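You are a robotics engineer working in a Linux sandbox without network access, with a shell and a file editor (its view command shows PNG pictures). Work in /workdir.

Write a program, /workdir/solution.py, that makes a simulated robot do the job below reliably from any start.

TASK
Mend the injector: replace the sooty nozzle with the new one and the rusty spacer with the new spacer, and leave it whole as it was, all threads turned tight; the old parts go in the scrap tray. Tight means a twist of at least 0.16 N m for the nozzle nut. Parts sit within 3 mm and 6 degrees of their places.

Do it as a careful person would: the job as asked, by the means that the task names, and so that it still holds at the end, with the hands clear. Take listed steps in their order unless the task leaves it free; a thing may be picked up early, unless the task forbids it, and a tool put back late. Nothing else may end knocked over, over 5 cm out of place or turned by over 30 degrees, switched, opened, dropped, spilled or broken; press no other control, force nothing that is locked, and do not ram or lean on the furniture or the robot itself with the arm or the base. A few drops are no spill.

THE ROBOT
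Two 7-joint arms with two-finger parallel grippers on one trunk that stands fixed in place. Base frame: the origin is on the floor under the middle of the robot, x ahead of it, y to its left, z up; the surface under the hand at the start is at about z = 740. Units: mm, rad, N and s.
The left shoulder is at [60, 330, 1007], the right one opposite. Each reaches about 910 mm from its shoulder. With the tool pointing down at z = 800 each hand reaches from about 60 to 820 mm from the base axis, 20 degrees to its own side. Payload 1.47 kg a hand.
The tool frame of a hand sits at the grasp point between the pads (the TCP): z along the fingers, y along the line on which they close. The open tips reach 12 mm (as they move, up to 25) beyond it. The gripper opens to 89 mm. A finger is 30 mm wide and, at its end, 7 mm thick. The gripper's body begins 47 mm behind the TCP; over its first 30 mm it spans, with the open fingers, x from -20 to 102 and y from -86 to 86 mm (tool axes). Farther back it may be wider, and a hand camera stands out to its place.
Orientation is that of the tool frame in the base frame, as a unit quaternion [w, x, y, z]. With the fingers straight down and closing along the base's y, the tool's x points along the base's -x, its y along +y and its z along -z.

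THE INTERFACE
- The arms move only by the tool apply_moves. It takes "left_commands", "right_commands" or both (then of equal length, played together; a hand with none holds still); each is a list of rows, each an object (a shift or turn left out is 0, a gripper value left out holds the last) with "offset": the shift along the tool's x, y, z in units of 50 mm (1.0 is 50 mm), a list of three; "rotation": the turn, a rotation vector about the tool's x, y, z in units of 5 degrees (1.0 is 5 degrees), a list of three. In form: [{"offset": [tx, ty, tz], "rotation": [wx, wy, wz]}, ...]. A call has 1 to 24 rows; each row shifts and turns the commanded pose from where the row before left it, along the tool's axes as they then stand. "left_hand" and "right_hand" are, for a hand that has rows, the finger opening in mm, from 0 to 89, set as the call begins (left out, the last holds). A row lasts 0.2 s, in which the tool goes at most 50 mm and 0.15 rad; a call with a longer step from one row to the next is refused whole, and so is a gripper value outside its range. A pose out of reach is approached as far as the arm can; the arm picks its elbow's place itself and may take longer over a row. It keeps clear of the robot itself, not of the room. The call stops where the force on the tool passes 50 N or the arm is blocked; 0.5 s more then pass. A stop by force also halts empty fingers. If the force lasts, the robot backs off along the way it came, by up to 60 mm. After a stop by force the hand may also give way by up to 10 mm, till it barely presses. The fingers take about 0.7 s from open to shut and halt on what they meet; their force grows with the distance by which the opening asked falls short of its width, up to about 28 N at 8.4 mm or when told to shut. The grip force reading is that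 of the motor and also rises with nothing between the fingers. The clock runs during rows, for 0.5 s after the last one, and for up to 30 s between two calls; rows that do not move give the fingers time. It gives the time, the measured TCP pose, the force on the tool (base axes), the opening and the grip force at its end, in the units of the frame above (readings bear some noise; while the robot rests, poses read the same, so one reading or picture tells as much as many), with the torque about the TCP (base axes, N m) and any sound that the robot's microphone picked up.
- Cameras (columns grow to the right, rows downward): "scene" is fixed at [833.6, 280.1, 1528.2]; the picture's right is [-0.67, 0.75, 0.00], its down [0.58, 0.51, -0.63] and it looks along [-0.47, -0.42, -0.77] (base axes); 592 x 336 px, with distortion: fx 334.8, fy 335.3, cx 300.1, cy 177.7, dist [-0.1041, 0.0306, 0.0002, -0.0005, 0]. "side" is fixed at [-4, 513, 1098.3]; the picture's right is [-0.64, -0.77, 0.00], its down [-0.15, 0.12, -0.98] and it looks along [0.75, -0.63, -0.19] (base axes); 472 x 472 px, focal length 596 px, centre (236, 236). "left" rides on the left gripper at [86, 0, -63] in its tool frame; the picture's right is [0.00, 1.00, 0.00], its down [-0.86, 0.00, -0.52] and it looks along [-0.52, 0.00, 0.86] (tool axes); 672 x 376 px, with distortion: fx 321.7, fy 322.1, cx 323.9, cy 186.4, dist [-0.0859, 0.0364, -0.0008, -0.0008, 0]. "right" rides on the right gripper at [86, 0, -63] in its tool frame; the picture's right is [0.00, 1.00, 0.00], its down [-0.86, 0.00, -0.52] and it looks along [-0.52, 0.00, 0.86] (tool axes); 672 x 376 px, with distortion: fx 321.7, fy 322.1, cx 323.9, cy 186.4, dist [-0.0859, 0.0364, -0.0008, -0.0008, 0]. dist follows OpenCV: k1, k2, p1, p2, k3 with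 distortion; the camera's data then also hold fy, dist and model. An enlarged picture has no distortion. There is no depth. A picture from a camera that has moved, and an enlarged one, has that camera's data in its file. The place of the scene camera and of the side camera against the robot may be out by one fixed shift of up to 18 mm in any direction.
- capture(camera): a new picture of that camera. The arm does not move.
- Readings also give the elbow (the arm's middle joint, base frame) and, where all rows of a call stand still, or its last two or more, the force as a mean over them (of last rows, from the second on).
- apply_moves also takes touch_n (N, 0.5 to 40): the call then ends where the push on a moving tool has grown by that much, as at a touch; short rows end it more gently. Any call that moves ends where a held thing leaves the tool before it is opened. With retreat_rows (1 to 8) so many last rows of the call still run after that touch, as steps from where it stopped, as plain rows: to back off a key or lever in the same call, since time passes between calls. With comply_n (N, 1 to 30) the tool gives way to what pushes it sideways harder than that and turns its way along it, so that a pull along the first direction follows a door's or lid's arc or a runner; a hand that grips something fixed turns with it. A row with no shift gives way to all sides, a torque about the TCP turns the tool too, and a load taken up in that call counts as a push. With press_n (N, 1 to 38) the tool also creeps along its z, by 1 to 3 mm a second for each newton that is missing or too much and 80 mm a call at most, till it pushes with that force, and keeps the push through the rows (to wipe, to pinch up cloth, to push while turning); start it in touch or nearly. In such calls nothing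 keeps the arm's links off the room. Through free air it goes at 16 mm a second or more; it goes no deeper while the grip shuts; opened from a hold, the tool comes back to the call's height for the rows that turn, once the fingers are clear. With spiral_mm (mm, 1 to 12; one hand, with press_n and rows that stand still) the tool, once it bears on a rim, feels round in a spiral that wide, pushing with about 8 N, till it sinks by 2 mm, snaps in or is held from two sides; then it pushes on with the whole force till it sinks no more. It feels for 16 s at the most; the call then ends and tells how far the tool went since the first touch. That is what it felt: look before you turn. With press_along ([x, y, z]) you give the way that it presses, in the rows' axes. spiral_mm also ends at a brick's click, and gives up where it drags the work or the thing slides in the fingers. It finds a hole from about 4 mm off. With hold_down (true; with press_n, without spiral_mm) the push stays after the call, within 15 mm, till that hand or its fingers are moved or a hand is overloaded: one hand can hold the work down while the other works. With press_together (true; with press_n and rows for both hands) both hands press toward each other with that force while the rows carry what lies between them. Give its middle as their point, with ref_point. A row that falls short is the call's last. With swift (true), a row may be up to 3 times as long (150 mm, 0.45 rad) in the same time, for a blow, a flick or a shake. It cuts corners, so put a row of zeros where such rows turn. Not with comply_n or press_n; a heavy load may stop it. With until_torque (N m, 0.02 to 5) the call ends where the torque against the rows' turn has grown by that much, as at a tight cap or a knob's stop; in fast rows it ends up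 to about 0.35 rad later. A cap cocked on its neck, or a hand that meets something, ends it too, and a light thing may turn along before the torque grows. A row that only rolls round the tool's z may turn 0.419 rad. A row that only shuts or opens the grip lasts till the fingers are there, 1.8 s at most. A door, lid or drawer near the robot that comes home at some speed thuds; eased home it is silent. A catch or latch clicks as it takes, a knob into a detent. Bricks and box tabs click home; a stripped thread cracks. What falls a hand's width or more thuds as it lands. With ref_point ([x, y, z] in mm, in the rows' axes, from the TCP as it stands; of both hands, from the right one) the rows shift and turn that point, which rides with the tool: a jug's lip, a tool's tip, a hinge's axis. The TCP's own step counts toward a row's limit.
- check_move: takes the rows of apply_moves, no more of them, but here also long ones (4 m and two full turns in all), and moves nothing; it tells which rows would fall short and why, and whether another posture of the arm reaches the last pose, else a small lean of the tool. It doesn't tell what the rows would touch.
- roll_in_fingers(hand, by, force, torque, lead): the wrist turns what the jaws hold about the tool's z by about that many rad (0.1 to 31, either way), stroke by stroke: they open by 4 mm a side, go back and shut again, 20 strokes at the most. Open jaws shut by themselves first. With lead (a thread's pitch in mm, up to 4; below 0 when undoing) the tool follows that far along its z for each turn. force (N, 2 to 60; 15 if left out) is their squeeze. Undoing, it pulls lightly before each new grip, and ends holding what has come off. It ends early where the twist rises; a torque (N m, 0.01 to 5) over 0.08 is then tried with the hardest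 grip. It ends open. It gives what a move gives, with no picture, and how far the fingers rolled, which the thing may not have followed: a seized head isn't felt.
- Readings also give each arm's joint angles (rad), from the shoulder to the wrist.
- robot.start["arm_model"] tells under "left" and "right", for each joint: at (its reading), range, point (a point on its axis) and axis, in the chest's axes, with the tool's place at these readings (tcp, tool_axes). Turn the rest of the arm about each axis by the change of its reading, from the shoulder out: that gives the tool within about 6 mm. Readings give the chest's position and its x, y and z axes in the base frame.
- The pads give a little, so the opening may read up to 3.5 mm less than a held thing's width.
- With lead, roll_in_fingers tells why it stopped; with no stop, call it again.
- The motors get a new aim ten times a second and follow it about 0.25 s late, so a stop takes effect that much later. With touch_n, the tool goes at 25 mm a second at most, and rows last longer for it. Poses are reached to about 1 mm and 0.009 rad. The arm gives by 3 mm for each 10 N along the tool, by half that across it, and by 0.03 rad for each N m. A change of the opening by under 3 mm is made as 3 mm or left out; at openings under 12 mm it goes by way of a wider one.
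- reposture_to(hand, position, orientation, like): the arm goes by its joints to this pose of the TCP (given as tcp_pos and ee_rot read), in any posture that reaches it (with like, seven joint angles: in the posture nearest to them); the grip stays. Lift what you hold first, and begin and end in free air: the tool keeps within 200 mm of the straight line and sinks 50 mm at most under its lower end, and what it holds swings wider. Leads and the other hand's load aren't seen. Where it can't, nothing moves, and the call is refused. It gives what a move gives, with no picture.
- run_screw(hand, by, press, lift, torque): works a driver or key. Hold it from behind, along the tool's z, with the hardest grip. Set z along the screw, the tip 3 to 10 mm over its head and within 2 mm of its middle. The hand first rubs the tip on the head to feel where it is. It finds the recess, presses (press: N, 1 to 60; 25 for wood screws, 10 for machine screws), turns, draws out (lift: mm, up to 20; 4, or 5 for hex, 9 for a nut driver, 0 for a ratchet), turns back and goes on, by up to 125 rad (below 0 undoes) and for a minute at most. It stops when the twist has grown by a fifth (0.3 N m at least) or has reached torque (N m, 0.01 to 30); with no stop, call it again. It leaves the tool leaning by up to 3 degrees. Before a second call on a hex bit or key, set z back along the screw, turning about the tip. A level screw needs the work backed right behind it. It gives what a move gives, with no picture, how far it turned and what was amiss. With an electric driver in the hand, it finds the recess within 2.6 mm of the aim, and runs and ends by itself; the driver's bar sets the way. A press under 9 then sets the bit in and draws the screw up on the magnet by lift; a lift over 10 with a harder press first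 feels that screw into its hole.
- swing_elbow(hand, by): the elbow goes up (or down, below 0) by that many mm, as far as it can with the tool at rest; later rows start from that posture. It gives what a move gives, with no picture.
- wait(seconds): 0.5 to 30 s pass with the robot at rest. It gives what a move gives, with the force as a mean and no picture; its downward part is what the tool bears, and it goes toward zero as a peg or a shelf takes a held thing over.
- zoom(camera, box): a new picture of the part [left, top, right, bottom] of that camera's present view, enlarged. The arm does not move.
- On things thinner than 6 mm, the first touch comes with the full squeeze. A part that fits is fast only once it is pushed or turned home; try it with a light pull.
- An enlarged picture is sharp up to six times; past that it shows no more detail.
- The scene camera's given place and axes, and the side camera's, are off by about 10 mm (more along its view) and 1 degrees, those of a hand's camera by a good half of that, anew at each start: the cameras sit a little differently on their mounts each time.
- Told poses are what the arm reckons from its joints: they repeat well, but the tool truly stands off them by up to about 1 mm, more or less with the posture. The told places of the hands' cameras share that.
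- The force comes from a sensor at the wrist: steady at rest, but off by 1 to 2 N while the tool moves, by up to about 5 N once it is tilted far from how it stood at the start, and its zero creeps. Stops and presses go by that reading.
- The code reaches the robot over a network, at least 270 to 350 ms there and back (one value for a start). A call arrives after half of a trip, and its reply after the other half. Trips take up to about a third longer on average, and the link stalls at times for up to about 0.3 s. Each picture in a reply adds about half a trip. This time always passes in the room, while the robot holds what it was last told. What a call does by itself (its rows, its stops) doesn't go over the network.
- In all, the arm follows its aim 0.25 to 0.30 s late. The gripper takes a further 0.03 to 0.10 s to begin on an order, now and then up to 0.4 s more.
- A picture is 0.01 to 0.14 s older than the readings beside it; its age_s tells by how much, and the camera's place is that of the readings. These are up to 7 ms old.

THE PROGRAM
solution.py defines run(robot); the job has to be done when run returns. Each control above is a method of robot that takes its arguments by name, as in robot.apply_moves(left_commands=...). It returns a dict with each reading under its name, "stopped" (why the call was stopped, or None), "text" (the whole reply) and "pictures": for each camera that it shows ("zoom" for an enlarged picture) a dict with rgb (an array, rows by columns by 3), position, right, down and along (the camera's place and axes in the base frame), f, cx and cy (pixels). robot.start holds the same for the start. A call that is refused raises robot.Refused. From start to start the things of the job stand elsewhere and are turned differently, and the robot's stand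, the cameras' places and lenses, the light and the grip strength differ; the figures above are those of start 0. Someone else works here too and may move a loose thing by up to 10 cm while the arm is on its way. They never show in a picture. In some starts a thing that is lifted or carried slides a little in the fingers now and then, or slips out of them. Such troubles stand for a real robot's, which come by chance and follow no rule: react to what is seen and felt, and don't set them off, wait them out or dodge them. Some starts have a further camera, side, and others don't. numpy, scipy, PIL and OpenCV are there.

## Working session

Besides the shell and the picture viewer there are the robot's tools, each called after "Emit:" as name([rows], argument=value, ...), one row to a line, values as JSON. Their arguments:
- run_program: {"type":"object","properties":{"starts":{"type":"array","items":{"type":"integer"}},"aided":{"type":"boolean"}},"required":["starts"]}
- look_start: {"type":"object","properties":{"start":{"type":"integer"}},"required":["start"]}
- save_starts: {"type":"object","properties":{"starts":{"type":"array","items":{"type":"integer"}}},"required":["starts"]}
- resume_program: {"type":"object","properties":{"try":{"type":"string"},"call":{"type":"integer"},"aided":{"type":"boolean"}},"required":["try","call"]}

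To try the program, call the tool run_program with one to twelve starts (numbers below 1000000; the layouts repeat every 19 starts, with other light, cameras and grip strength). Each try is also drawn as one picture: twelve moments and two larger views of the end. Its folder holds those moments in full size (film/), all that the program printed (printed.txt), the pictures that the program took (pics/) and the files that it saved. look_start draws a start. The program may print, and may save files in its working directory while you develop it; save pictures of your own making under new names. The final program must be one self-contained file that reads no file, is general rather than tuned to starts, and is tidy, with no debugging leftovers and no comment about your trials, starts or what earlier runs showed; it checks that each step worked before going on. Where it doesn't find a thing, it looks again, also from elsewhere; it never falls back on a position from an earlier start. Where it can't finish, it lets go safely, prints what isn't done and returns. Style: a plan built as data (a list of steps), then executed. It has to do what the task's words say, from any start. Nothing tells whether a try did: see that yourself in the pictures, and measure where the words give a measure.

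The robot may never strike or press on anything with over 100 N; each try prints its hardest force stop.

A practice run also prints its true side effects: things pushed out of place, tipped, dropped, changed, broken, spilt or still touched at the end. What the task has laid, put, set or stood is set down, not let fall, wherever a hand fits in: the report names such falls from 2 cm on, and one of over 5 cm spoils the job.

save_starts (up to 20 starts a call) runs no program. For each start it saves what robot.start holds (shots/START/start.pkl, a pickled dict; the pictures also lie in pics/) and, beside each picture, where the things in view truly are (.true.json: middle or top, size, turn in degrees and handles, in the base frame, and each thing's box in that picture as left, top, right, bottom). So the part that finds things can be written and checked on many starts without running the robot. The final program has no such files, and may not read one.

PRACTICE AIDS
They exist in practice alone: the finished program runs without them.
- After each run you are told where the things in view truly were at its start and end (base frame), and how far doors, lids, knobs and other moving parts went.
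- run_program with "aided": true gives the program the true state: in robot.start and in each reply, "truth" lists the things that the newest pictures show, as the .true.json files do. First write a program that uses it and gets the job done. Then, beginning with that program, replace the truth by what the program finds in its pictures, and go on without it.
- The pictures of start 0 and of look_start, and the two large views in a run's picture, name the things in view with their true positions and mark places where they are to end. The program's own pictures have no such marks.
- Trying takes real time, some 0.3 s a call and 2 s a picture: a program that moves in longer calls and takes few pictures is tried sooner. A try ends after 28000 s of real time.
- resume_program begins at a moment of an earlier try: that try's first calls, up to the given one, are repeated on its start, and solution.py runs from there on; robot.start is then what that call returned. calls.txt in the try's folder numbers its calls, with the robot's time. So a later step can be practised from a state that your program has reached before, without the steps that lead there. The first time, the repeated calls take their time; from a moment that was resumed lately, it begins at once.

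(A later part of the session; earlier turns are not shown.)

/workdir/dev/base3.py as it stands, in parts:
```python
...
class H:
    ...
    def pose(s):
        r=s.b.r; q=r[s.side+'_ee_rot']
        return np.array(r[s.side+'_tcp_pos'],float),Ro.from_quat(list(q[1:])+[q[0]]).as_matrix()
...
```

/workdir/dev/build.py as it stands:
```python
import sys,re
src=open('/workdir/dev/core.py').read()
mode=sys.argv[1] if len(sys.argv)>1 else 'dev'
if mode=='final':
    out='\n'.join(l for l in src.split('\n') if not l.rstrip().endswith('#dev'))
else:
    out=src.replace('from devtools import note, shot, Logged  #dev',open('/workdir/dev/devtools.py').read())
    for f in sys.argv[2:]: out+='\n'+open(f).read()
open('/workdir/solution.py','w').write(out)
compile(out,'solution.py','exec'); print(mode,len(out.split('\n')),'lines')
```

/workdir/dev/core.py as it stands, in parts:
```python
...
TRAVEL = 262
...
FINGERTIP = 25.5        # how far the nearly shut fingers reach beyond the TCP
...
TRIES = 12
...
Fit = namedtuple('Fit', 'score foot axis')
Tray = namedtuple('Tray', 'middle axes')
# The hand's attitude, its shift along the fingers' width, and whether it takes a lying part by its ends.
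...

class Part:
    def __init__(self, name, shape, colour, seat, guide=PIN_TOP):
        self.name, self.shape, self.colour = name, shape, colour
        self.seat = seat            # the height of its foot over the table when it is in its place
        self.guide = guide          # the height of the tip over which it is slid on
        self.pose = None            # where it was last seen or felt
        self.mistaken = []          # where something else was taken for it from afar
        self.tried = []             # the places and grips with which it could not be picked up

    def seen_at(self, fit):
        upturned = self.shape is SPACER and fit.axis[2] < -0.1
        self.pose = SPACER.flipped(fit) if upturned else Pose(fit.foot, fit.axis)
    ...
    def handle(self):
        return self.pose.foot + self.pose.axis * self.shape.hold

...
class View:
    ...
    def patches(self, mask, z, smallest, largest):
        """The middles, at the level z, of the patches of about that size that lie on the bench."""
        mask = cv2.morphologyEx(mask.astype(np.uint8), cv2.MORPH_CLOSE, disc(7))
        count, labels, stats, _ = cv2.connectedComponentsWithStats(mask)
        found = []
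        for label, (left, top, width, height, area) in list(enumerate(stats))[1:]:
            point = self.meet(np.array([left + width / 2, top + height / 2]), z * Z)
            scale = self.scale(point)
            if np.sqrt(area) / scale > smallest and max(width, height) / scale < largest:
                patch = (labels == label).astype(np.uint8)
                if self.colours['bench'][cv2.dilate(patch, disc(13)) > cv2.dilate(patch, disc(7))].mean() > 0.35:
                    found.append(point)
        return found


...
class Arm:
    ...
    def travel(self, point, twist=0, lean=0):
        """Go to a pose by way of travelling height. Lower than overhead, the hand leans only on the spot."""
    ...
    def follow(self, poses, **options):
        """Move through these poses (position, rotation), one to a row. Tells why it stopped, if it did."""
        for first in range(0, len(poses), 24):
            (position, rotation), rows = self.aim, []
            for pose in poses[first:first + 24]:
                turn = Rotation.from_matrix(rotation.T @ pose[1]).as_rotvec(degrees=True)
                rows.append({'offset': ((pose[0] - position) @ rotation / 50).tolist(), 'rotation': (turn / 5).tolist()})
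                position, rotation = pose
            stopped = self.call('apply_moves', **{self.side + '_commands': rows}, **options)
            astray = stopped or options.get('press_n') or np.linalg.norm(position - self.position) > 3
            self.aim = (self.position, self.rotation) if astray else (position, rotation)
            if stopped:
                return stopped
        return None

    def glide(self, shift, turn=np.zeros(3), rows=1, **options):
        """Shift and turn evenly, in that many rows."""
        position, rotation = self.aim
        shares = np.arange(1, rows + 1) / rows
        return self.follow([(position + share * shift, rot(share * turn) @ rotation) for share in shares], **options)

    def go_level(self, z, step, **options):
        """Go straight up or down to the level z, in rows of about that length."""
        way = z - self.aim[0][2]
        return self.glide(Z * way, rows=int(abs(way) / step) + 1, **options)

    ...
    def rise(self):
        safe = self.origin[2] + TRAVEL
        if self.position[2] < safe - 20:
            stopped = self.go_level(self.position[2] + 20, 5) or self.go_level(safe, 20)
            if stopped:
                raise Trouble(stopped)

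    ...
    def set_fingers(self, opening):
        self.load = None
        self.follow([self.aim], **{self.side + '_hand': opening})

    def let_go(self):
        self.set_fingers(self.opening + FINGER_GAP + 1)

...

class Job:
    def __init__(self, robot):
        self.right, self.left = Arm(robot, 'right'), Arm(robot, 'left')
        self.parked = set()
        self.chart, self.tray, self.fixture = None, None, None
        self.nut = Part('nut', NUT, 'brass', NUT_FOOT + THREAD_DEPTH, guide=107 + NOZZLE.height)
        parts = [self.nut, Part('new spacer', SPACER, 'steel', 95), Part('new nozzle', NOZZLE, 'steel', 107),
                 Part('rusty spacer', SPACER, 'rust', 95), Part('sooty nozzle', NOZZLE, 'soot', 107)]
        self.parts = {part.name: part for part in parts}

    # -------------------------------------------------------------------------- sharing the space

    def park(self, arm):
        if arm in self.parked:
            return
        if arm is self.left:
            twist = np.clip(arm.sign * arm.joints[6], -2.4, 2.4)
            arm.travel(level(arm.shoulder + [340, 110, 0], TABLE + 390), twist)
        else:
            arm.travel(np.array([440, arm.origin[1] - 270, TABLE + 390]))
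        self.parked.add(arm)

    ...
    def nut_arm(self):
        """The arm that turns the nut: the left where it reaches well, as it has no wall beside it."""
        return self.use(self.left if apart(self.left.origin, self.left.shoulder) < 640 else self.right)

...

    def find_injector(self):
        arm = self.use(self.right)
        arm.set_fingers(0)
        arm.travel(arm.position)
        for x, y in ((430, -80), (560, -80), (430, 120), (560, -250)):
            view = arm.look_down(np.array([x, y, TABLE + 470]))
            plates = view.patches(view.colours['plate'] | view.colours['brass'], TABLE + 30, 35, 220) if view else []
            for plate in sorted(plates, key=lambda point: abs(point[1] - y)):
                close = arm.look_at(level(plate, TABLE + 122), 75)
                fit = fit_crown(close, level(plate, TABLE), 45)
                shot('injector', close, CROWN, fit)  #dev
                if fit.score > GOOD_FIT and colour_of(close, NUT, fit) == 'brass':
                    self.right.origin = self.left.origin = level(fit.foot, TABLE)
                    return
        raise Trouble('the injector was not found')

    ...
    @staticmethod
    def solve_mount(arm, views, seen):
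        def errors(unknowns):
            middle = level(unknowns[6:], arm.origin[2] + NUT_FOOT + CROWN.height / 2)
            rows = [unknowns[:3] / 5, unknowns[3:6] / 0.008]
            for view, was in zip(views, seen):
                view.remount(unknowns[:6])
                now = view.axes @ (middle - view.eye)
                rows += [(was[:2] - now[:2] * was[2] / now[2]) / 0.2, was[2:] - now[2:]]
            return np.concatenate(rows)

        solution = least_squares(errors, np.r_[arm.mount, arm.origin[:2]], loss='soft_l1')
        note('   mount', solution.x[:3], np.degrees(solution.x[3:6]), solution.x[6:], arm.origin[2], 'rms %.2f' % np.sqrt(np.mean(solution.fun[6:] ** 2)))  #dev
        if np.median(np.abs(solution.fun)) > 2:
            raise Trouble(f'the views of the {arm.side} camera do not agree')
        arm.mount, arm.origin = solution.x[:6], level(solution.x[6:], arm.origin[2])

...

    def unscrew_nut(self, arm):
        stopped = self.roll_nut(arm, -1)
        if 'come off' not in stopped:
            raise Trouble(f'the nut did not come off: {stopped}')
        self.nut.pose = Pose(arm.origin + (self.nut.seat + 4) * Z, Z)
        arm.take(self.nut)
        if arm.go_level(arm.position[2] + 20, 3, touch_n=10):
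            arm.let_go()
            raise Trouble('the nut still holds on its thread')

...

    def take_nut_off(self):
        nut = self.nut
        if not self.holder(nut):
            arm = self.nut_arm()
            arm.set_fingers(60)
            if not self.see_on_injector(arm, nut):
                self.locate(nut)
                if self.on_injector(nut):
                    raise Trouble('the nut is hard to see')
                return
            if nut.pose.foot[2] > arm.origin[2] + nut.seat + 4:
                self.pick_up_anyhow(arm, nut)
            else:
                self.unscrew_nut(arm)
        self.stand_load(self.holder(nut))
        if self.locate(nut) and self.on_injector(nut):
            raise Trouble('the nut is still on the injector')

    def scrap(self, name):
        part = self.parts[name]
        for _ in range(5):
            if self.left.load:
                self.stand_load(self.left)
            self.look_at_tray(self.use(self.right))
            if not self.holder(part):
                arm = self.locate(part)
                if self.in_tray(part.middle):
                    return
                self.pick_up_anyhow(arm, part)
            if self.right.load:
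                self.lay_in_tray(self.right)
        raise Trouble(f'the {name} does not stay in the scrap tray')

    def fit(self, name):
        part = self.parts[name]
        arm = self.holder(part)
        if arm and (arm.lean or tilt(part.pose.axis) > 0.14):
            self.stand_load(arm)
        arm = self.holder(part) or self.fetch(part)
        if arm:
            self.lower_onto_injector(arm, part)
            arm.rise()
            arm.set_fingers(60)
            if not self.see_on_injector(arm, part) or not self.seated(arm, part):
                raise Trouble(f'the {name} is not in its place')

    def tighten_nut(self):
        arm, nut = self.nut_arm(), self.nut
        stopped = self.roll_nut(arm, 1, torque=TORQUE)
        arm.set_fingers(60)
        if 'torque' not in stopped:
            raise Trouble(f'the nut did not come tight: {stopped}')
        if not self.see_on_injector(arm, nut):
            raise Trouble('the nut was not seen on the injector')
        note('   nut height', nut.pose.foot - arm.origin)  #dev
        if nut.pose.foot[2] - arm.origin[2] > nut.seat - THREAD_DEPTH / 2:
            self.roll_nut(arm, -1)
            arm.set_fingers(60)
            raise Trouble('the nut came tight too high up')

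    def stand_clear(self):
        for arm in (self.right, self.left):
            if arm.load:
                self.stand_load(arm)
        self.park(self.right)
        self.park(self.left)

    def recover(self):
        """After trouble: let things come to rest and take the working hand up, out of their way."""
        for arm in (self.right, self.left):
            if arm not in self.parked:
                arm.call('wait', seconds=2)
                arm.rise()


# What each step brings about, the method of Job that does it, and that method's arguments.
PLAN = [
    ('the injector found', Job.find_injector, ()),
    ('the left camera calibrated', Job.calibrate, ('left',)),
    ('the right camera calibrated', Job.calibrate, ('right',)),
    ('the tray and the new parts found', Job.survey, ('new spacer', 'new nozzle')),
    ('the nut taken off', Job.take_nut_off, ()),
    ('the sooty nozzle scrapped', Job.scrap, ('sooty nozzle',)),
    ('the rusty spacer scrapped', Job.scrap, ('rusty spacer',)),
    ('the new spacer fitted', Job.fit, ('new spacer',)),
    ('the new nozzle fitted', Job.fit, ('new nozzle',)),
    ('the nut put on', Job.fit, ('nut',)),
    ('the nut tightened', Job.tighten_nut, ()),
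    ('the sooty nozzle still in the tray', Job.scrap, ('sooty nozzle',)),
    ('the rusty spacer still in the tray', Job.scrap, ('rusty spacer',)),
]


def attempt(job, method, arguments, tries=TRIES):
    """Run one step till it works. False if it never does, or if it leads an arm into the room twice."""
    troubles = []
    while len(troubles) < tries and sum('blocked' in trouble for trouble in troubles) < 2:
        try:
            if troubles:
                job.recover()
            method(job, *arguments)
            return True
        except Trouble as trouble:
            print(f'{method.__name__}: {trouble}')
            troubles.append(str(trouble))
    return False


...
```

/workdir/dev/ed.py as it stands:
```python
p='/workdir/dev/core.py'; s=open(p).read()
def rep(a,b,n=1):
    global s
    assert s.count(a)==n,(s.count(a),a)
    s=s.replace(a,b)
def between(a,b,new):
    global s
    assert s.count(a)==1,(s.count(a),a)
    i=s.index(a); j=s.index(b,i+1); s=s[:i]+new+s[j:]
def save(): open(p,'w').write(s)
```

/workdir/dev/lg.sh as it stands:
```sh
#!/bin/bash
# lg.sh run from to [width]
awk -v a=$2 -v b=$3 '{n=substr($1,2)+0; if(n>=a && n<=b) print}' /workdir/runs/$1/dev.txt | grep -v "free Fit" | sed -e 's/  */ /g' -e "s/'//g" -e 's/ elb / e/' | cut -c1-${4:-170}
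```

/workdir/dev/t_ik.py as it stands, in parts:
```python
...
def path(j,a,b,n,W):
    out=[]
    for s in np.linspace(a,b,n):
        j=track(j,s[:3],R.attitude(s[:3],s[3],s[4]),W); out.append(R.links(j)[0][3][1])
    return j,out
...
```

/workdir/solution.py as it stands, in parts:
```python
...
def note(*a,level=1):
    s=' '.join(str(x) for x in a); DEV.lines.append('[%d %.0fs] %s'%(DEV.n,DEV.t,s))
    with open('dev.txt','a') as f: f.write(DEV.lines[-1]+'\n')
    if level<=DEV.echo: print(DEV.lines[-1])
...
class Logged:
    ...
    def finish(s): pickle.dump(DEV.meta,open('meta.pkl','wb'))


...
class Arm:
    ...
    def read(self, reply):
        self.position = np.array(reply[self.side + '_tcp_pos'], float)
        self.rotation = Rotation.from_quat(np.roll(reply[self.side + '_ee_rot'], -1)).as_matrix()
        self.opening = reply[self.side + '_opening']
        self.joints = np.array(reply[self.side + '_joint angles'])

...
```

Emit:
run_program(starts=[8,0,3,16,7], aided=true)

```text
start 8: the program ran to its end; ended at 1131 s after 454 calls; force stops 0; side effects: none; picture: runs/022_start8/film.png
truly, at the start (base frame, mm): new spacer middle [480.0, -9.0, 746.0], turned -74.0 degrees; new nozzle middle [506.0, 87.0, 767.0], turned -59.0 degrees; nozzle nut middle [575.0, -30.0, 849.0], turned -90.0 degrees; sooty nozzle middle [575.0, -30.0, 874.0], turned -90.0 degrees; scrap tray top [605.0, -250.0, 744.0], turned -90.0 degrees; exhaust rocker middle [501.0, 325.0, 747.0], turned -6.0 degrees
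truly, at the end (base frame, mm): new spacer middle [575.0, -30.0, 841.0], turned -74.0 degrees; new nozzle middle [575.0, -30.0, 874.0], turned -118.0 degrees; nozzle nut middle [575.0, -30.0, 849.0], turned 43.0 degrees; sooty nozzle middle [636.0, -248.0, 771.0], turned -121.0 degrees; rusty spacer middle [573.0, -249.0, 750.0], turned -121.0 degrees; scrap tray top [605.0, -250.0, 744.0], turned -90.0 degrees; spacer spring middle [480.0, 465.0, 750.0], turned -90.0 degrees; exhaust rocker middle [499.0, 396.0, 747.0], turned 2.0 degrees; end collar middle [480.0, 540.0, 744.0], turned -90.0 degrees; exhaust rocker middle [501.0, 325.0, 747.0], turned -6.0 degrees; scrap tray middle [605.0, -250.0, 755.0], turned -90.0 degrees; exhaust rocker middle [614.0, 416.0, 747.0], turned 7.0 degrees; shaft pedestal middle [611.0, 331.0, 749.0], turned -96.0 degrees
TEST LAID nut at [161. 145.  28.]
take_nut_off: the nut slipped out of the fingers (test)
fit: the new spacer slipped out of the fingers
fit: the nut slipped out of the fingers
The injector is mended and the old parts are in the scrap tray.

start 0: the program ran to its end; ended at 1235 s after 483 calls; force stops 0; side effects: none; picture: runs/022_start0/film.png
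truly, at the start (base frame, mm): new spacer middle [579.0, -68.0, 746.0], turned 162.0 degrees; new nozzle middle [449.0, 122.0, 767.0], turned -9.0 degrees; nozzle nut middle [475.0, -30.0, 849.0], turned -90.0 degrees; sooty nozzle middle [475.0, -30.0, 874.0], turned -90.0 degrees; scrap tray top [505.0, -250.0, 744.0], turned -90.0 degrees; scrap tray middle [505.0, -250.0, 755.0], turned -90.0 degrees
truly, at the end (base frame, mm): new spacer middle [475.0, -29.0, 841.0], turned -159.0 degrees; new nozzle middle [475.0, -30.0, 874.0], turned 16.0 degrees; nozzle nut middle [475.0, -30.0, 849.0], turned 26.0 degrees; sooty nozzle middle [538.0, -250.0, 771.0], turned -126.0 degrees; rusty spacer middle [474.0, -249.0, 750.0], turned -127.0 degrees; scrap tray top [505.0, -250.0, 744.0], turned -90.0 degrees; spacer spring middle [380.0, 465.0, 750.0], turned -90.0 degrees; exhaust rocker middle [399.0, 396.0, 747.0], turned 2.0 degrees; scrap tray middle [505.0, -250.0, 755.0], turned -90.0 degrees; exhaust rocker middle [401.0, 325.0, 747.0], turned -6.0 degrees; exhaust rocker middle [514.0, 416.0, 747.0], turned 7.0 degrees; end collar middle [380.0, 540.0, 744.0], turned -90.0 degrees; shaft pedestal middle [511.0, 331.0, 749.0], turned -96.0 degrees; shaft nut middle [600.0, 340.0, 747.0], turned 90.0 degrees
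TEST LAID nut at [147. 112.  31.]
take_nut_off: the nut slipped out of the fingers (test)
fit: the new spacer slipped out of the fingers
!!! [306 768s]          r apply {'touch_n': 10} [611.8, -23.7, 789.3] F [0.6, 0.1, -0.6] o 24.0 elb -378.2 ['the right forearm leant on something, up to 32 N', 'stopped in row 21 (right hand): the arm was blocked (forearm on something outside); the commanded pose is now the measured one']
fit: the new nozzle met something on its way
fit: the nut slipped out of the fingers
The injector is mended and the old parts are in the scrap tray.

start 3: the program ran to its end; ended at 1234 s after 488 calls; force stops 0; side effects: none; picture: runs/022_start3/film.png
truly, at the start (base frame, mm): new spacer middle [468.0, 62.0, 746.0], turned 132.0 degrees; new nozzle middle [461.0, 220.0, 767.0], turned -17.0 degrees; nozzle nut middle [375.0, -30.0, 849.0], turned -90.0 degrees; sooty nozzle middle [375.0, -30.0, 874.0], turned -90.0 degrees; scrap tray top [405.0, -250.0, 744.0], turned -90.0 degrees; shaft pedestal middle [411.0, 331.0, 749.0], turned -96.0 degrees; exhaust rocker middle [301.0, 325.0, 747.0], turned -6.0 degrees; scrap tray middle [405.0, -250.0, 755.0], turned -90.0 degrees; shaft nut middle [500.0, 340.0, 747.0], turned 90.0 degrees; exhaust rocker middle [299.0, 396.0, 747.0], turned 2.0 degrees; exhaust rocker middle [414.0, 416.0, 747.0], turned 7.0 degrees; leaflet middle [663.0, -111.0, 873.0], turned -71.0 degrees
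truly, at the end (base frame, mm): new spacer middle [375.0, -30.0, 841.0], turned 29.0 degrees; new nozzle middle [375.0, -30.0, 874.0], turned -78.0 degrees; nozzle nut middle [375.0, -30.0, 849.0], turned 88.0 degrees; sooty nozzle middle [437.0, -250.0, 771.0], turned -133.0 degrees; rusty spacer middle [372.0, -248.0, 750.0], turned 174.0 degrees; scrap tray top [405.0, -250.0, 744.0], turned -90.0 degrees; exhaust rocker middle [414.0, 416.0, 747.0], turned 7.0 degrees; scrap tray middle [405.0, -250.0, 755.0], turned -90.0 degrees; shaft pedestal middle [411.0, 331.0, 749.0], turned -96.0 degrees; exhaust rocker middle [299.0, 396.0, 747.0], turned 2.0 degrees; spacer spring middle [280.0, 465.0, 750.0], turned -90.0 degrees; shaft nut middle [500.0, 340.0, 747.0], turned 90.0 degrees; exhaust rocker middle [301.0, 325.0, 747.0], turned -6.0 degrees; end collar middle [280.0, 540.0, 744.0], turned -90.0 degrees; leaflet middle [663.0, -111.0, 873.0], turned -71.0 degrees
TEST LAID nut at [ 164. -121.   29.]
take_nut_off: the nut slipped out of the fingers (test)
scrap: the rusty spacer slipped out of the fingers
fit: the new nozzle slipped out of the fingers
The injector is mended and the old parts are in the scrap tray.

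start 16: the program ran to its end; ended at 1016 s after 391 calls; force stops 0; side effects: none; picture: runs/022_start16/film.png
truly, at the start (base frame, mm): new spacer middle [414.0, 50.0, 746.0], turned 43.0 degrees; new nozzle middle [536.0, -16.0, 767.0], turned -34.0 degrees; nozzle nut middle [425.0, -80.0, 849.0], turned -90.0 degrees; sooty nozzle middle [425.0, -80.0, 874.0], turned -90.0 degrees; scrap tray top [455.0, -300.0, 744.0], turned -90.0 degrees; exhaust rocker middle [351.0, 275.0, 747.0], turned -6.0 degrees; shaft pedestal middle [461.0, 281.0, 749.0], turned -96.0 degrees; exhaust rocker middle [349.0, 346.0, 747.0], turned 2.0 degrees; shaft nut middle [550.0, 290.0, 747.0], turned 90.0 degrees
truly, at the end (base frame, mm): new spacer middle [425.0, -80.0, 841.0], turned 40.0 degrees; new nozzle middle [425.0, -80.0, 874.0], turned -33.0 degrees; nozzle nut middle [425.0, -80.0, 849.0], turned 107.0 degrees; sooty nozzle middle [489.0, -302.0, 771.0], turned -126.0 degrees; rusty spacer middle [424.0, -301.0, 750.0], turned -129.0 degrees; scrap tray top [455.0, -300.0, 744.0], turned -90.0 degrees; scrap tray middle [455.0, -300.0, 755.0], turned -90.0 degrees; spacer spring middle [330.0, 415.0, 750.0], turned -90.0 degrees; exhaust rocker middle [464.0, 366.0, 747.0], turned 7.0 degrees; end collar middle [330.0, 490.0, 744.0], turned -90.0 degrees; exhaust rocker middle [349.0, 346.0, 747.0], turned 2.0 degrees; shaft pedestal middle [461.0, 281.0, 749.0], turned -96.0 degrees; exhaust rocker middle [351.0, 275.0, 747.0], turned -6.0 degrees; inlet rocker middle [462.0, 616.0, 747.0], turned -2.0 degrees; inlet rocker middle [347.0, 635.0, 747.0], turned -5.0 degrees; shaft nut middle [550.0, 290.0, 747.0], turned 90.0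 degrees
scrap: the rusty spacer slipped out of the fingers
fit: the new spacer is no longer as it was seen
fit: the nut slipped out of the fingers
The injector is mended and the old parts are in the scrap tray.

start 7: the program ran to its end; ended at 1088 s after 430 calls; force stops 0; side effects: none; picture: runs/022_start7/film.png
truly, at the start (base frame, mm): new spacer middle [664.0, -119.0, 746.0], turned 46.0 degrees; new nozzle middle [512.0, -139.0, 767.0], turned 64.0 degrees; nozzle nut middle [575.0, -30.0, 849.0], turned -90.0 degrees; sooty nozzle middle [575.0, -30.0, 874.0], turned -90.0 degrees; scrap tray top [605.0, -250.0, 744.0], turned -90.0 degrees
truly, at the end (base frame, mm): new spacer middle [575.0, -30.0, 841.0], turned 57.0 degrees; new nozzle middle [575.0, -30.0, 874.0], turned 3.0 degrees; nozzle nut middle [575.0, -30.0, 849.0], turned 10.0 degrees; sooty nozzle middle [639.0, -249.0, 771.0], turned -121.0 degrees; rusty spacer middle [574.0, -249.0, 750.0], turned -121.0 degrees; scrap tray top [605.0, -250.0, 744.0], turned -90.0 degrees; spacer spring middle [480.0, 465.0, 750.0], turned -90.0 degrees; exhaust rocker middle [499.0, 396.0, 747.0], turned 2.0 degrees; end collar middle [480.0, 540.0, 744.0], turned -90.0 degrees; exhaust rocker middle [501.0, 325.0, 747.0], turned -6.0 degrees; scrap tray middle [605.0, -250.0, 755.0], turned -90.0 degrees; exhaust rocker middle [614.0, 416.0, 747.0], turned 7.0 degrees; shaft pedestal middle [611.0, 331.0, 749.0], turned -96.0 degrees
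TEST LAID nut at [183. 135.  28.]
take_nut_off: the nut slipped out of the fingers (test)
The injector is mended and the old parts are in the scrap tray.
```

```bash
cd /workdir && dev/lg.sh 022_start0 285 325 210 | grep -v "colour"; grep -h "left the tool" runs/022_*/dev.txt | sed -e 's/  */ /g' | cut -c1-140
```

```text
[285 722s] r apply {} [475.9, -28.5, 1002.8] F [0.2, 0.3, 0.6] o 38.3 e-281.8 []
[286 723s] r apply {right_hand: 60} [475.8, -28.4, 1002.8] F [0.2, 0.4, 0.6] o 59.7 e-282.1 []
[287 724s] r repos {} [475.9, -28.6, 1002.8] F [0.1, 0.4, 0.5] o 59.7 e-277.9 []
[288 726s] r apply {} [475.4, -28.3, 950.5] F [0.5, 0.4, 0.3] o 59.7 e-273.1 []
[289 726s] fit on injector: new spacer 0.65 [475.06 -27.94 840.85] [0. 0. 1.] TRUE [475.0, -29.0, 841.0] 0
[289 726s] seat error of new spacer [-0.15 0.21 -0.6 ] tilt 0.0
[289 726s] STEP the new nozzle fitted
[290 729s] r apply {} [475.5, -28.6, 970.8] F [0.5, 0.2, -0.1] o 59.7 e-275.9 []
[291 730s] r apply {} [475.3, -28.6, 1001.9] F [0.7, 0.1, -0.1] o 59.7 e-278.9 []
[292 731s] r apply {right_hand: 60} [475.4, -28.5, 1002.2] F [0.6, 0.4, 0.3] o 59.7 e-278.2 []
[293 732s] r repos {} [451.1, 124.4, 1001.9] F [0.3, 0.7, -0.1] o 59.7 e-201.0 []
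[294 732s] fit new spacer 0.43 [446.15 121.12 752.5 ] [-0.67 0.74 0. ] TRUE [475.0, -29.0, 841.0] 0
[294 732s] fit new nozzle 0.74 [449.59 124.13 767.5 ] [0. 0. 1.] TRUE [449.0, 122.0, 767.0] 0
[294 732s] grip new nozzle [449.59 124.13 768. ] [0. 0. 0. 0.] room 30
[295 735s] r repos {} [449.9, 124.0, 1002.9] F [0.3, 0.1, 0.4] o 59.7 e-202.1 []
[296 736s] r apply {right_hand: np.float64(38.0)} [449.8, 124.0, 1002.0] F [0.5, 0.0, 0.3] o 37.5 e-202.1 []
[297 742s] r apply {touch_n: 5} [449.6, 123.8, 884.0] F [0.5, 0.2, 0.4] o 37.5 e-189.9 []
[298 744s] r apply {touch_n: 5} [449.5, 123.6, 850.9] F [0.5, 0.0, 0.6] o 37.5 e-184.0 []
[299 744s] fit new spacer 0.40 [441.2 113.72 752.5 ] [-0.78 0.63 0. ] TRUE [475.0, -29.0, 841.0] 0
[299 744s] fit new nozzle 0.71 [449.11 123.76 767.5 ] [0. 0. 1.] TRUE [449.0, 122.0, 767.0] 0
[300 746s] r apply {} [449.5, 123.6, 851.1] F [0.5, 0.3, 0.5] o 37.5 e-184.0 []
[301 750s] r apply {touch_n: 4} [449.1, 123.2, 773.5] F [0.7, 0.7, 0.3] o 37.5 e-164.9 []
[302 752s] r apply {touch_n: 3} [449.6, 123.5, 765.8] F [0.4, 0.1, 0.4] o 37.5 e-163.0 []
[303 753s] r apply {right_hand: 0} [449.5, 123.4, 765.7] F [0.6, 0.0, 0.5] o 24.0 e-163.0 []
[303 753s] carry new nozzle [651.21 -81.13 775.82] -0.6638010903341324 0.96 [45, 46, 47, 59, 65, 66, 47, 46, 45]
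[304 755s] r apply {touch_n: 10} [449.4, 123.6, 783.0] F [0.6, 0.3, -0.6] o 24.0 e-168.0 []
[305 762s] r apply {touch_n: 10} [538.5, 33.6, 804.4] F [0.8, 0.4, -0.8] o 24.0 e-246.2 []
[306 768s] r apply {touch_n: 10} [611.8, -23.7, 789.3] F [0.6, 0.1, -0.6] o 24.0 e-378.2 [the right forearm leant on something, up to 32 N, stopped in row 21 (right hand): the arm was blocked (forearm on someth
[307 771s] r wait {seconds: 2} [611.7, -23.3, 789.1] F [0.4, 0.3, -0.5] o 24.0 e-378.2 []
[308 772s] r apply {} [611.6, -22.5, 809.6] F [0.5, 0.4, -0.6] o 24.0 e-378.8 []
[309 775s] r apply {} [611.4, -23.3, 1002.6] F [0.3, 0.1, -0.6] o 24.0 e-377.1 []
[310 775s] fit in hand 0.53 [ 610.52 -23.91 1001.31] [-0.36 -0.61 0.71] 
[310 775s] in hand: moved [-1.56 -0.46 2.02] axis [-0. 0. -1.] score 0.53
[310 775s] spot [579.21 3.85 740.5 ] -0.8 -0.0
[310 775s] carry new nozzle [579.6 3.81 766.63] -0.8 -0.0 [262, 226, 190, 154, 118]
[311 777s] r apply {touch_n: 10} [611.5, -23.3, 1002.2] F [0.3, 0.2, -0.5] o 24.0 e-377.1 []
[312 784s] r apply {touch_n: 10} [585.3, -0.4, 864.2] F [0.3, 0.4, -0.4] o 24.0 e-294.9 []
[313 786s] r apply {touch_n: 10} [580.0, 4.1, 840.6] F [0.5, 0.4, -0.5] o 24.0 e-275.0 []
[314 789s] r apply {touch_n: 4} [579.9, 3.9, 776.9] F [0.6, 0.3, -0.6] o 24.0 e-267.9 []
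[315 792s] r apply {touch_n: 3} [580.2, 4.3, 766.1] F [0.6, 0.4, 0.5] o 24.0 e-267.1 ["stopped in row 10 (right hand): the force on the tool changed by as much as was asked; the commanded pose now lies on the r
[315 792s] set down new nozzle expected [579.6 3.81 766.63] got [580.2 4.3 766.1] True
[316 793s] r apply {right_hand: 39.0} [579.4, 3.5, 766.1] F [0.3, 0.4, 0.4] o 39.2 e-267.0 []
[317 795s] r apply {} [579.6, 4.6, 786.2] F [0.3, 0.3, 0.4] o 39.2 e-268.9 []
[318 798s] r apply {} [579.5, 5.4, 1002.6] F [0.3, 0.5, -0.1] o 39.2 e-268.2 []
[319 799s] r apply {right_hand: 60} [579.9, 5.1, 1002.8] F [0.1, 0.1, 0.5] o 59.9 e-268.2 []
[320 801s] r repos {} [579.4, 4.6, 1002.7] F [0.6, 0.4, 0.2] o 59.9 e-226.1 []
[321 801s] fit new spacer 0.44 [575.54 3.79 752.5 ] [-0.21 0.98 0. ] TRUE [475.0, -29.0, 841.0] 0
[321 801s] fit new nozzle 0.69 [580.38 4.55 767.5 ] [0. 0. 1.] TRUE [580.0, 3.0, 767.0] 0
[321 801s] grip new nozzle [580.38 4.55 768. ] [-0.2 0. 0. 0. ] room 21
[322 805s] r repos {} [579.9, 4.4, 1002.8] F [0.3, 0.3, 0.7] o 59.9 e-227.0 []
[323 806s] r apply {right_hand: np.float64(38.099896315918805)} [579.9, 4.4, 1002.8] F [0.3, 0.3, 0.5] o 38.3 e-227.0 []
[324 812s] r apply {touch_n: 5} [580.9, 4.5, 884.7] F [0.4, 0.4, 0.4] o 38.1 e-221.0 []
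[325 814s] r apply {touch_n: 5} [580.8, 4.8, 850.7] F [0.3, 0.2, 0.3] o 38.1 e-216.0 []
[259 664s] r apply {'touch_n': 10} [543.4, -53.1, 837.8] F [0.3, 0.2, 0.0] o 0.0 elb -248.9 ['stopped in row 10 (right hand): the held thing
[409 997s] l apply {'touch_n': 10} [504.2, 50.6, 880.8] F [-0.2, -1.2, -0.8] o 0.0 elb 264.1 ['heard: thud', 'stopped in row 21 (left hand):
[185 498s] r apply {'touch_n': 10} [425.9, -81.1, 894.6] F [-0.2, -0.3, 0.0] o 0.0 elb -299.9 ['stopped in row 7 (right hand): the held thin
[322 781s] r apply {'touch_n': 10} [532.0, -97.0, 829.6] F [-0.1, -0.3, 0.0] o 0.0 elb -263.1 ['stopped in row 11 (right hand): the held thi
[242 606s] r apply {'touch_n': 10} [374.7, -93.9, 837.7] F [1.0, 0.3, 0.4] o 0.0 elb -297.9 ['stopped in row 18 (right hand): the held thing
[263 628s] r apply {'touch_n': 10} [481.3, -9.0, 799.1] F [-0.2, 0.2, -0.1] o 0.0 elb -230.0 ['stopped in row 1 (right hand): the held thing
[343 796s] l apply {'touch_n': 10} [726.7, 115.0, 810.6] F [0.3, 0.6, -0.3] o 0.0 elb 247.1 ['stopped in row 8 (left hand): the held thing l
```

```bash
cd /workdir && cat > dev/x_torque.py <<'E'

# dev only: after the job, measure the twist that it takes to move the nut
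def _measure(job):
    arm=job.nut_arm(); arm.travel(arm.origin+TRAVEL*Z); arm.set_fingers(49)
    arm.go_level(job.nut.handle[2]+FINGERTIP-10,5,touch_n=4); arm.set_fingers(0)
    def tz(): return arm.robot.wait(seconds=0.5)[arm.side+'_ft_torque'][2]
    zero=tz(); out=[]
    for k in range(24):
        arm.glide(0*Z,Z*np.radians(0.5 if k<16 else 3),2); out.append(round(tz()-zero,2))
    print('BREAKAWAY',out); arm.let_go(); arm.rise()
PLAN.append(('measured',_measure,()))
E
python dev/build.py dev dev/x_torque.py
```

```text
dev 1566 lines
```

Emit:
run_program(starts=[13,2,6,10], aided=true)

```text
start 13: the program ran to its end; ended at 989 s after 392 calls; force stops 0; side effects: none; picture: runs/023_start13/film.png
truly, at the start (base frame, mm): new spacer middle [516.0, 32.0, 746.0], turned -97.0 degrees; new nozzle middle [272.0, 252.0, 767.0], turned -92.0 degrees; nozzle nut middle [375.0, -30.0, 849.0], turned -90.0 degrees; sooty nozzle middle [375.0, -30.0, 874.0], turned -90.0 degrees; scrap tray top [405.0, -250.0, 744.0], turned -90.0 degrees; shaft pedestal middle [411.0, 331.0, 749.0], turned -96.0 degrees; shaft nut middle [500.0, 340.0, 747.0], turned 90.0 degrees; scrap tray middle [405.0, -250.0, 755.0], turned -90.0 degrees; exhaust rocker middle [301.0, 325.0, 747.0], turned -6.0 degrees; exhaust rocker middle [414.0, 416.0, 747.0], turned 7.0 degrees; exhaust rocker middle [299.0, 396.0, 747.0], turned 2.0 degrees; leaflet middle [731.0, 75.0, 873.0], turned -94.0 degrees; spacer spring middle [280.0, 465.0, 750.0], turned -90.0 degrees
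truly, at the end (base frame, mm): new spacer middle [375.0, -30.0, 841.0], turned -91.0 degrees; new nozzle middle [375.0, -30.0, 874.0], turned -119.0 degrees; nozzle nut middle [375.0, -30.0, 849.0], turned 130.0 degrees; sooty nozzle middle [438.0, -251.0, 771.0], turned -135.0 degrees; rusty spacer middle [373.0, -249.0, 750.0], turned -136.0 degrees; scrap tray top [405.0, -250.0, 744.0], turned -90.0 degrees; exhaust rocker middle [414.0, 416.0, 747.0], turned 7.0 degrees; scrap tray middle [405.0, -250.0, 755.0], turned -90.0 degrees; shaft pedestal middle [411.0, 331.0, 749.0], turned -96.0 degrees; exhaust rocker middle [299.0, 396.0, 747.0], turned 2.0 degrees; spacer spring middle [280.0, 465.0, 750.0], turned -90.0 degrees; shaft nut middle [500.0, 340.0, 747.0], turned 90.0 degrees; exhaust rocker middle [301.0, 325.0, 747.0], turned -6.0 degrees; end collar middle [280.0, 540.0, 744.0], turned -90.0 degrees; inlet rocker middle [412.0, 666.0, 747.0], turned -2.0 degrees
BREAKAWAY [-0.26, -0.21, -0.25, -0.26, -0.22, -0.2, -0.25, -0.24, -0.22, -0.24, -0.24, -0.18, -0.2, -0.21, -0.21, -0.21, -0.15, -0.11, -0.08, -0.06, -0.04, -0.02, -0.04, -0.02]
The injector is mended and the old parts are in the scrap tray.

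start 2: the program ran to its end; ended at 986 s after 392 calls; force stops 0; side effects: none; picture: runs/023_start2/film.png
truly, at the start (base frame, mm): new spacer middle [533.0, 142.0, 746.0], turned 90.0 degrees; new nozzle middle [296.0, 152.0, 767.0], turned 21.0 degrees; nozzle nut middle [425.0, -30.0, 849.0], turned -90.0 degrees; sooty nozzle middle [425.0, -30.0, 874.0], turned -90.0 degrees; scrap tray top [455.0, -250.0, 744.0], turned -90.0 degrees; scrap tray middle [455.0, -250.0, 755.0], turned -90.0 degrees; exhaust rocker middle [351.0, 325.0, 747.0], turned -6.0 degrees; shaft pedestal middle [461.0, 331.0, 749.0], turned -96.0 degrees
truly, at the end (base frame, mm): new spacer middle [425.0, -30.0, 841.0], turned 66.0 degrees; new nozzle middle [425.0, -30.0, 874.0], turned -28.0 degrees; nozzle nut middle [425.0, -30.0, 849.0], turned 122.0 degrees; sooty nozzle middle [490.0, -252.0, 771.0], turned -124.0 degrees; rusty spacer middle [424.0, -251.0, 750.0], turned -134.0 degrees; scrap tray top [455.0, -250.0, 744.0], turned -90.0 degrees; scrap tray middle [455.0, -250.0, 755.0], turned -90.0 degrees; spacer spring middle [330.0, 465.0, 750.0], turned -90.0 degrees; exhaust rocker middle [464.0, 416.0, 747.0], turned 7.0 degrees; exhaust rocker middle [349.0, 396.0, 747.0], turned 2.0 degrees; shaft pedestal middle [461.0, 331.0, 749.0], turned -96.0 degrees; exhaust rocker middle [351.0, 325.0, 747.0], turned -6.0 degrees; end collar middle [330.0, 540.0, 744.0], turned -90.0 degrees; shaft nut middle [550.0, 340.0, 747.0], turned 90.0 degrees; inlet rocker middle [462.0, 665.0, 747.0], turned -2.0 degrees
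BREAKAWAY [-0.06, -0.04, -0.04, -0.05, -0.03, -0.06, -0.15, -0.24, -0.23, -0.27, -0.27, -0.27, -0.28, -0.28, -0.28, -0.27, -0.29, -0.24, -0.21, -0.19, -0.12, -0.1, -0.07, -0.04]
The injector is mended and the old parts are in the scrap tray.

start 6: the program ran to its end; ended at 995 s after 398 calls; force stops 0; side effects: none; picture: runs/023_start6/film.png
truly, at the start (base frame, mm): new spacer middle [585.0, 135.0, 746.0], turned -66.0 degrees; new nozzle middle [513.0, 51.0, 767.0], turned 90.0 degrees; nozzle nut middle [475.0, -130.0, 849.0], turned -90.0 degrees; sooty nozzle middle [475.0, -130.0, 874.0], turned -90.0 degrees; scrap tray top [505.0, -350.0, 744.0], turned -90.0 degrees; exhaust rocker middle [401.0, 225.0, 747.0], turned -6.0 degrees; shaft pedestal middle [511.0, 231.0, 749.0], turned -96.0 degrees; exhaust rocker middle [399.0, 296.0, 747.0], turned 2.0 degrees; shaft nut middle [600.0, 240.0, 747.0], turned 90.0 degrees; exhaust rocker middle [514.0, 316.0, 747.0], turned 7.0 degrees; spacer spring middle [380.0, 365.0, 750.0], turned -90.0 degrees
truly, at the end (base frame, mm): new spacer middle [475.0, -130.0, 841.0], turned -94.0 degrees; new nozzle middle [475.0, -130.0, 874.0], turned 74.0 degrees; nozzle nut middle [475.0, -130.0, 849.0], turned 119.0 degrees; sooty nozzle middle [539.0, -351.0, 771.0], turned -116.0 degrees; rusty spacer middle [474.0, -351.0, 750.0], turned -116.0 degrees; scrap tray top [505.0, -350.0, 744.0], turned -90.0 degrees; end collar middle [380.0, 440.0, 744.0], turned -90.0 degrees; spacer spring middle [380.0, 365.0, 750.0], turned -90.0 degrees; scrap tray middle [505.0, -350.0, 755.0], turned -90.0 degrees; exhaust rocker middle [399.0, 296.0, 747.0], turned 2.0 degrees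; inlet rocker middle [397.0, 585.0, 747.0], turned -5.0 degrees; inlet rocker middle [512.0, 566.0, 747.0], turned -2.0 degrees; exhaust rocker middle [514.0, 316.0, 747.0], turned 7.0 degrees; exhaust rocker middle [401.0, 225.0, 747.0], turned -6.0 degrees; inlet rocker middle [399.0, 656.0, 747.0], turned 5.0 degrees; shaft pedestal middle [511.0, 231.0, 749.0], turned -96.0 degrees
BREAKAWAY [-0.17, -0.21, -0.17, -0.14, -0.18, -0.17, -0.15, -0.13, -0.15, -0.1, -0.06, -0.09, -0.09, -0.07, -0.06, -0.07, -0.25, -0.25, -0.26, -0.22, -0.18, -0.16, -0.12, -0.09]
The injector is mended and the old parts are in the scrap tray.

start 10: the program ran to its end; ended at 986 s after 389 calls; force stops 0; side effects: none; picture: runs/023_start10/film.png
truly, at the start (base frame, mm): new spacer middle [407.0, 95.0, 746.0], turned 26.0 degrees; new nozzle middle [457.0, 171.0, 767.0], turned 46.0 degrees; nozzle nut middle [375.0, -30.0, 849.0], turned -90.0 degrees; sooty nozzle middle [375.0, -30.0, 874.0], turned -90.0 degrees; scrap tray top [405.0, -250.0, 744.0], turned -90.0 degrees; shaft pedestal middle [411.0, 331.0, 749.0], turned -96.0 degrees; scrap tray middle [405.0, -250.0, 755.0], turned -90.0 degrees; shaft nut middle [500.0, 340.0, 747.0], turned 90.0 degrees; exhaust rocker middle [301.0, 325.0, 747.0], turned -6.0 degrees; leaflet middle [668.0, -15.0, 873.0], turned -71.0 degrees; exhaust rocker middle [414.0, 416.0, 747.0], turned 7.0 degrees; exhaust rocker middle [299.0, 396.0, 747.0], turned 2.0 degrees
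truly, at the end (base frame, mm): new spacer middle [375.0, -30.0, 841.0], turned 29.0 degrees; new nozzle middle [375.0, -30.0, 874.0], turned 37.0 degrees; nozzle nut middle [375.0, -30.0, 849.0], turned 112.0 degrees; sooty nozzle middle [438.0, -250.0, 771.0], turned -134.0 degrees; rusty spacer middle [374.0, -249.0, 750.0], turned -135.0 degrees; scrap tray top [405.0, -250.0, 744.0], turned -90.0 degrees; exhaust rocker middle [414.0, 416.0, 747.0], turned 7.0 degrees; scrap tray middle [405.0, -250.0, 755.0], turned -90.0 degrees; shaft pedestal middle [411.0, 331.0, 749.0], turned -96.0 degrees; exhaust rocker middle [299.0, 396.0, 747.0], turned 2.0 degrees; shaft nut middle [500.0, 340.0, 747.0], turned 90.0 degrees; exhaust rocker middle [301.0, 325.0, 747.0], turned -6.0 degrees
BREAKAWAY [-0.26, -0.28, -0.3, -0.31, -0.28, -0.28, -0.3, -0.3, -0.28, -0.17, -0.29, -0.29, -0.27, -0.26, -0.26, -0.26, -0.21, -0.16, -0.14, -0.11, -0.06, -0.04, -0.03, -0.02]
The injector is mended and the old parts are in the scrap tray.
```

```bash
cd /workdir && python dev/build.py final && awk 'length>120 {print FILENAME": "FNR": "length}' solution.py; grep -n "note(\|shot(\|#dev\|Logged\|truth\|open(\|print(" solution.py; python -m pyflakes solution.py 2>&1 | head; python - <<'E'
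import ast,re
src=open('/workdir/solution.py').read(); t=ast.parse(src)
names=[n.name for n in ast.walk(t) if isinstance(n,(ast.FunctionDef,ast.ClassDef))]+[x.id for n in t.body if isinstance(n,ast.Assign) for x in ast.walk(n.targets[0]) if isinstance(x,ast.Name)]
print('unused:',[n for n in set(names) if len(re.findall(r'\b'+n+r'\b',src))<2])
# unused locals
for f in ast.walk(t):
    if isinstance(f,ast.FunctionDef):
        st={x.id for x in ast.walk(f) if isinstance(x,ast.Name) and isinstance(x.ctx,ast.Store)}|{a.arg for a in f.args.args}
        ld={x.id for x in ast.walk(f) if isinstance(x,ast.Name) and isinstance(x.ctx,ast.Load)}
        u=st-ld-{'_','self'}
        if u: print(f.name,u)
attrs=set(re.findall(r'self\.(\w+)',src)); print([a for a in attrs if len(re.findall(r'\b'+a+r'\b',src))<2])
print('no docstring:',[f.name for f in ast.walk(t) if isinstance(f,(ast.FunctionDef,ast.ClassDef)) and not ast.get_docstring(f) and f.end_lineno-f.lineno>7])
E
```

```text
final 1492 lines
solution.py: 685: 121
1478:            print(f'{method.__name__}: {trouble}')
1487:            print('Not done:', '; '.join(step[0] for step in PLAN[index:]))
1490:        print('The injector is mended and the old parts are in the scrap tray.')
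python3.13: No module named pyflakes
unused: ['run']
run {'aim'}
patches {'count'}
[]
no docstring: ['Part', 'Job', 'run', '__init__', '__init__', 'park', 'find_injector', 'solve_mount', 'unscrew_nut', 'take_nut_off', 'scrap', 'fit', 'tighten_nut']
```

```bash
cd /workdir && cat > /tmp/e3.py <<'E'
import sys; sys.path.insert(0,'dev'); from ed import *
rep('''                rows.append({'offset': ((pose[0] - position) @ rotation / 50).tolist(), 'rotation': (turn / 5).tolist()})
''','''                shift = (pose[0] - position) @ rotation
                rows.append({'offset': (shift / 50).tolist(), 'rotation': (turn / 5).tolist()})
''')
rep("count, labels, stats, _ = cv2","_, labels, stats, _ = cv2")
rep('''class Part:
''','''class Part:
    """A loose part of the injector, and what is known of its whereabouts."""

''')
rep('''class Job:
''','''class Job:
    """The two arms, what they have seen of the bench, and the steps of the repair."""

''')
rep('''    def park(self, arm):
''','''    def park(self, arm):
        """Take the arm up and to its own side, clear of the work and of the other arm."""
''')
rep('''    def find_injector(self):
''','''    def find_injector(self):
        """Look over the table from high up for the holder's plate with the brass nut over it."""
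''')
rep('''    def solve_mount(arm, views, seen):
''','''    def solve_mount(arm, views, seen):
        """Find the camera's mount and the injector's axis that make all views of the nut agree."""
''')
rep('''    def unscrew_nut(self, arm):
''','''    def unscrew_nut(self, arm):
        """Turn the nut off its thread and lift it a little, to feel that it is free."""
''')
rep('''    def take_nut_off(self):
''','''    def take_nut_off(self):
        """Unscrew the nut and stand it on the table."""
''')
rep('''    def scrap(self, name):
''','''    def scrap(self, name):
        """Bring the part to the scrap tray, unless it is seen to be there."""
''')
rep('''    def fit(self, name):
''','''    def fit(self, name):
        """Put the part on the injector, and look that it sits in its place."""
''')
rep('''    def tighten_nut(self):
''','''    def tighten_nut(self):
        """Turn the nut to its torque, and look that it has gone down its thread."""
''')
rep('''    def stand_clear(self):
''','''    def stand_clear(self):
        """Set down whatever is still held and take both hands away."""
''')
rep('''Tray = namedtuple(''','''Step = namedtuple('Step', 'aim method arguments')
Tray = namedtuple(''')
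between('# What each step brings about','def attempt(','''PLAN = [
    Step('the injector found', Job.find_injector, ()),
    Step('the left camera calibrated', Job.calibrate, ('left',)),
    Step('the right camera calibrated', Job.calibrate, ('right',)),
    Step('the tray and the new parts found', Job.survey, ('new spacer', 'new nozzle')),
    Step('the nut taken off', Job.take_nut_off, ()),
    Step('the sooty nozzle scrapped', Job.scrap, ('sooty nozzle',)),
    Step('the rusty spacer scrapped', Job.scrap, ('rusty spacer',)),
    Step('the new spacer fitted', Job.fit, ('new spacer',)),
    Step('the new nozzle fitted', Job.fit, ('new nozzle',)),
    Step('the nut put on', Job.fit, ('nut',)),
    Step('the nut tightened', Job.tighten_nut, ()),
    Step('the sooty nozzle still in the tray', Job.scrap, ('sooty nozzle',)),
    Step('the rusty spacer still in the tray', Job.scrap, ('rusty spacer',)),
]
FINISH = Step('the hands clear', Job.stand_clear, ())


''')
import ed
i=ed.s.index('def attempt(')
ed.s=ed.s[:i]+'''def attempt(job, step):
    """Run one step till it works. False if it never does, or if it leads an arm into the room twice."""
    note('STEP', step.aim)  #dev
    troubles = []
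    while len(troubles) < TRIES and sum('blocked' in trouble for trouble in troubles) < 2:
        try:
            if troubles:
                job.recover()
            step.method(job, *step.arguments)
            return True
        except (Trouble, ValueError, cv2.error) as trouble:     # the last two: a picture that allows no fit
            print(f'{step.method.__name__}: {trouble}')
            troubles.append(str(trouble))
    return False


def run(robot):
    robot = Logged(robot)  #dev
    job, undone = Job(robot), list(PLAN)
    while undone and attempt(job, undone[0]):
        undone.pop(0)
    if not attempt(job, FINISH):
        undone.append(FINISH)
    if undone:
        print('Not done:', '; '.join(step.aim for step in undone))
    else:
        print('The injector is mended and the old parts are in the scrap tray.')
    robot.finish()  #dev
'''
save()
E
python /tmp/e3.py && cp dev/core.py dev/core_v21.py && python dev/build.py final && awk 'length>120' solution.py; tail -55 solution.py; sed -i "s/PLAN.append(('measured',_measure,()))/PLAN.append(Step('measured',_measure,()))/" dev/x_torque.py
```

```text
final 1508 lines
                self.stand_load(arm)
        self.park(self.right)
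        self.park(self.left)

    def recover(self):
        """After trouble: let things come to rest and take the working hand up, out of their way."""
        for arm in (self.right, self.left):
            if arm not in self.parked:
                arm.call('wait', seconds=2)
                arm.rise()


PLAN = [
    Step('the injector found', Job.find_injector, ()),
    Step('the left camera calibrated', Job.calibrate, ('left',)),
    Step('the right camera calibrated', Job.calibrate, ('right',)),
    Step('the tray and the new parts found', Job.survey, ('new spacer', 'new nozzle')),
    Step('the nut taken off', Job.take_nut_off, ()),
    Step('the sooty nozzle scrapped', Job.scrap, ('sooty nozzle',)),
    Step('the rusty spacer scrapped', Job.scrap, ('rusty spacer',)),
    Step('the new spacer fitted', Job.fit, ('new spacer',)),
    Step('the new nozzle fitted', Job.fit, ('new nozzle',)),
    Step('the nut put on', Job.fit, ('nut',)),
    Step('the nut tightened', Job.tighten_nut, ()),
    Step('the sooty nozzle still in the tray', Job.scrap, ('sooty nozzle',)),
    Step('the rusty spacer still in the tray', Job.scrap, ('rusty spacer',)),
]
FINISH = Step('the hands clear', Job.stand_clear, ())


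def attempt(job, step):
    """Run one step till it works. False if it never does, or if it leads an arm into the room twice."""
    troubles = []
    while len(troubles) < TRIES and sum('blocked' in trouble for trouble in troubles) < 2:
        try:
            if troubles:
                job.recover()
            step.method(job, *step.arguments)
            return True
        except (Trouble, ValueError, cv2.error) as trouble:     # the last two: a picture that allows no fit
            print(f'{step.method.__name__}: {trouble}')
            troubles.append(str(trouble))
    return False


def run(robot):
    job, undone = Job(robot), list(PLAN)
    while undone and attempt(job, undone[0]):
        undone.pop(0)
    if not attempt(job, FINISH):
        undone.append(FINISH)
    if undone:
        print('Not done:', '; '.join(step.aim for step in undone))
    else:
        print('The injector is mended and the old parts are in the scrap tray.')
```

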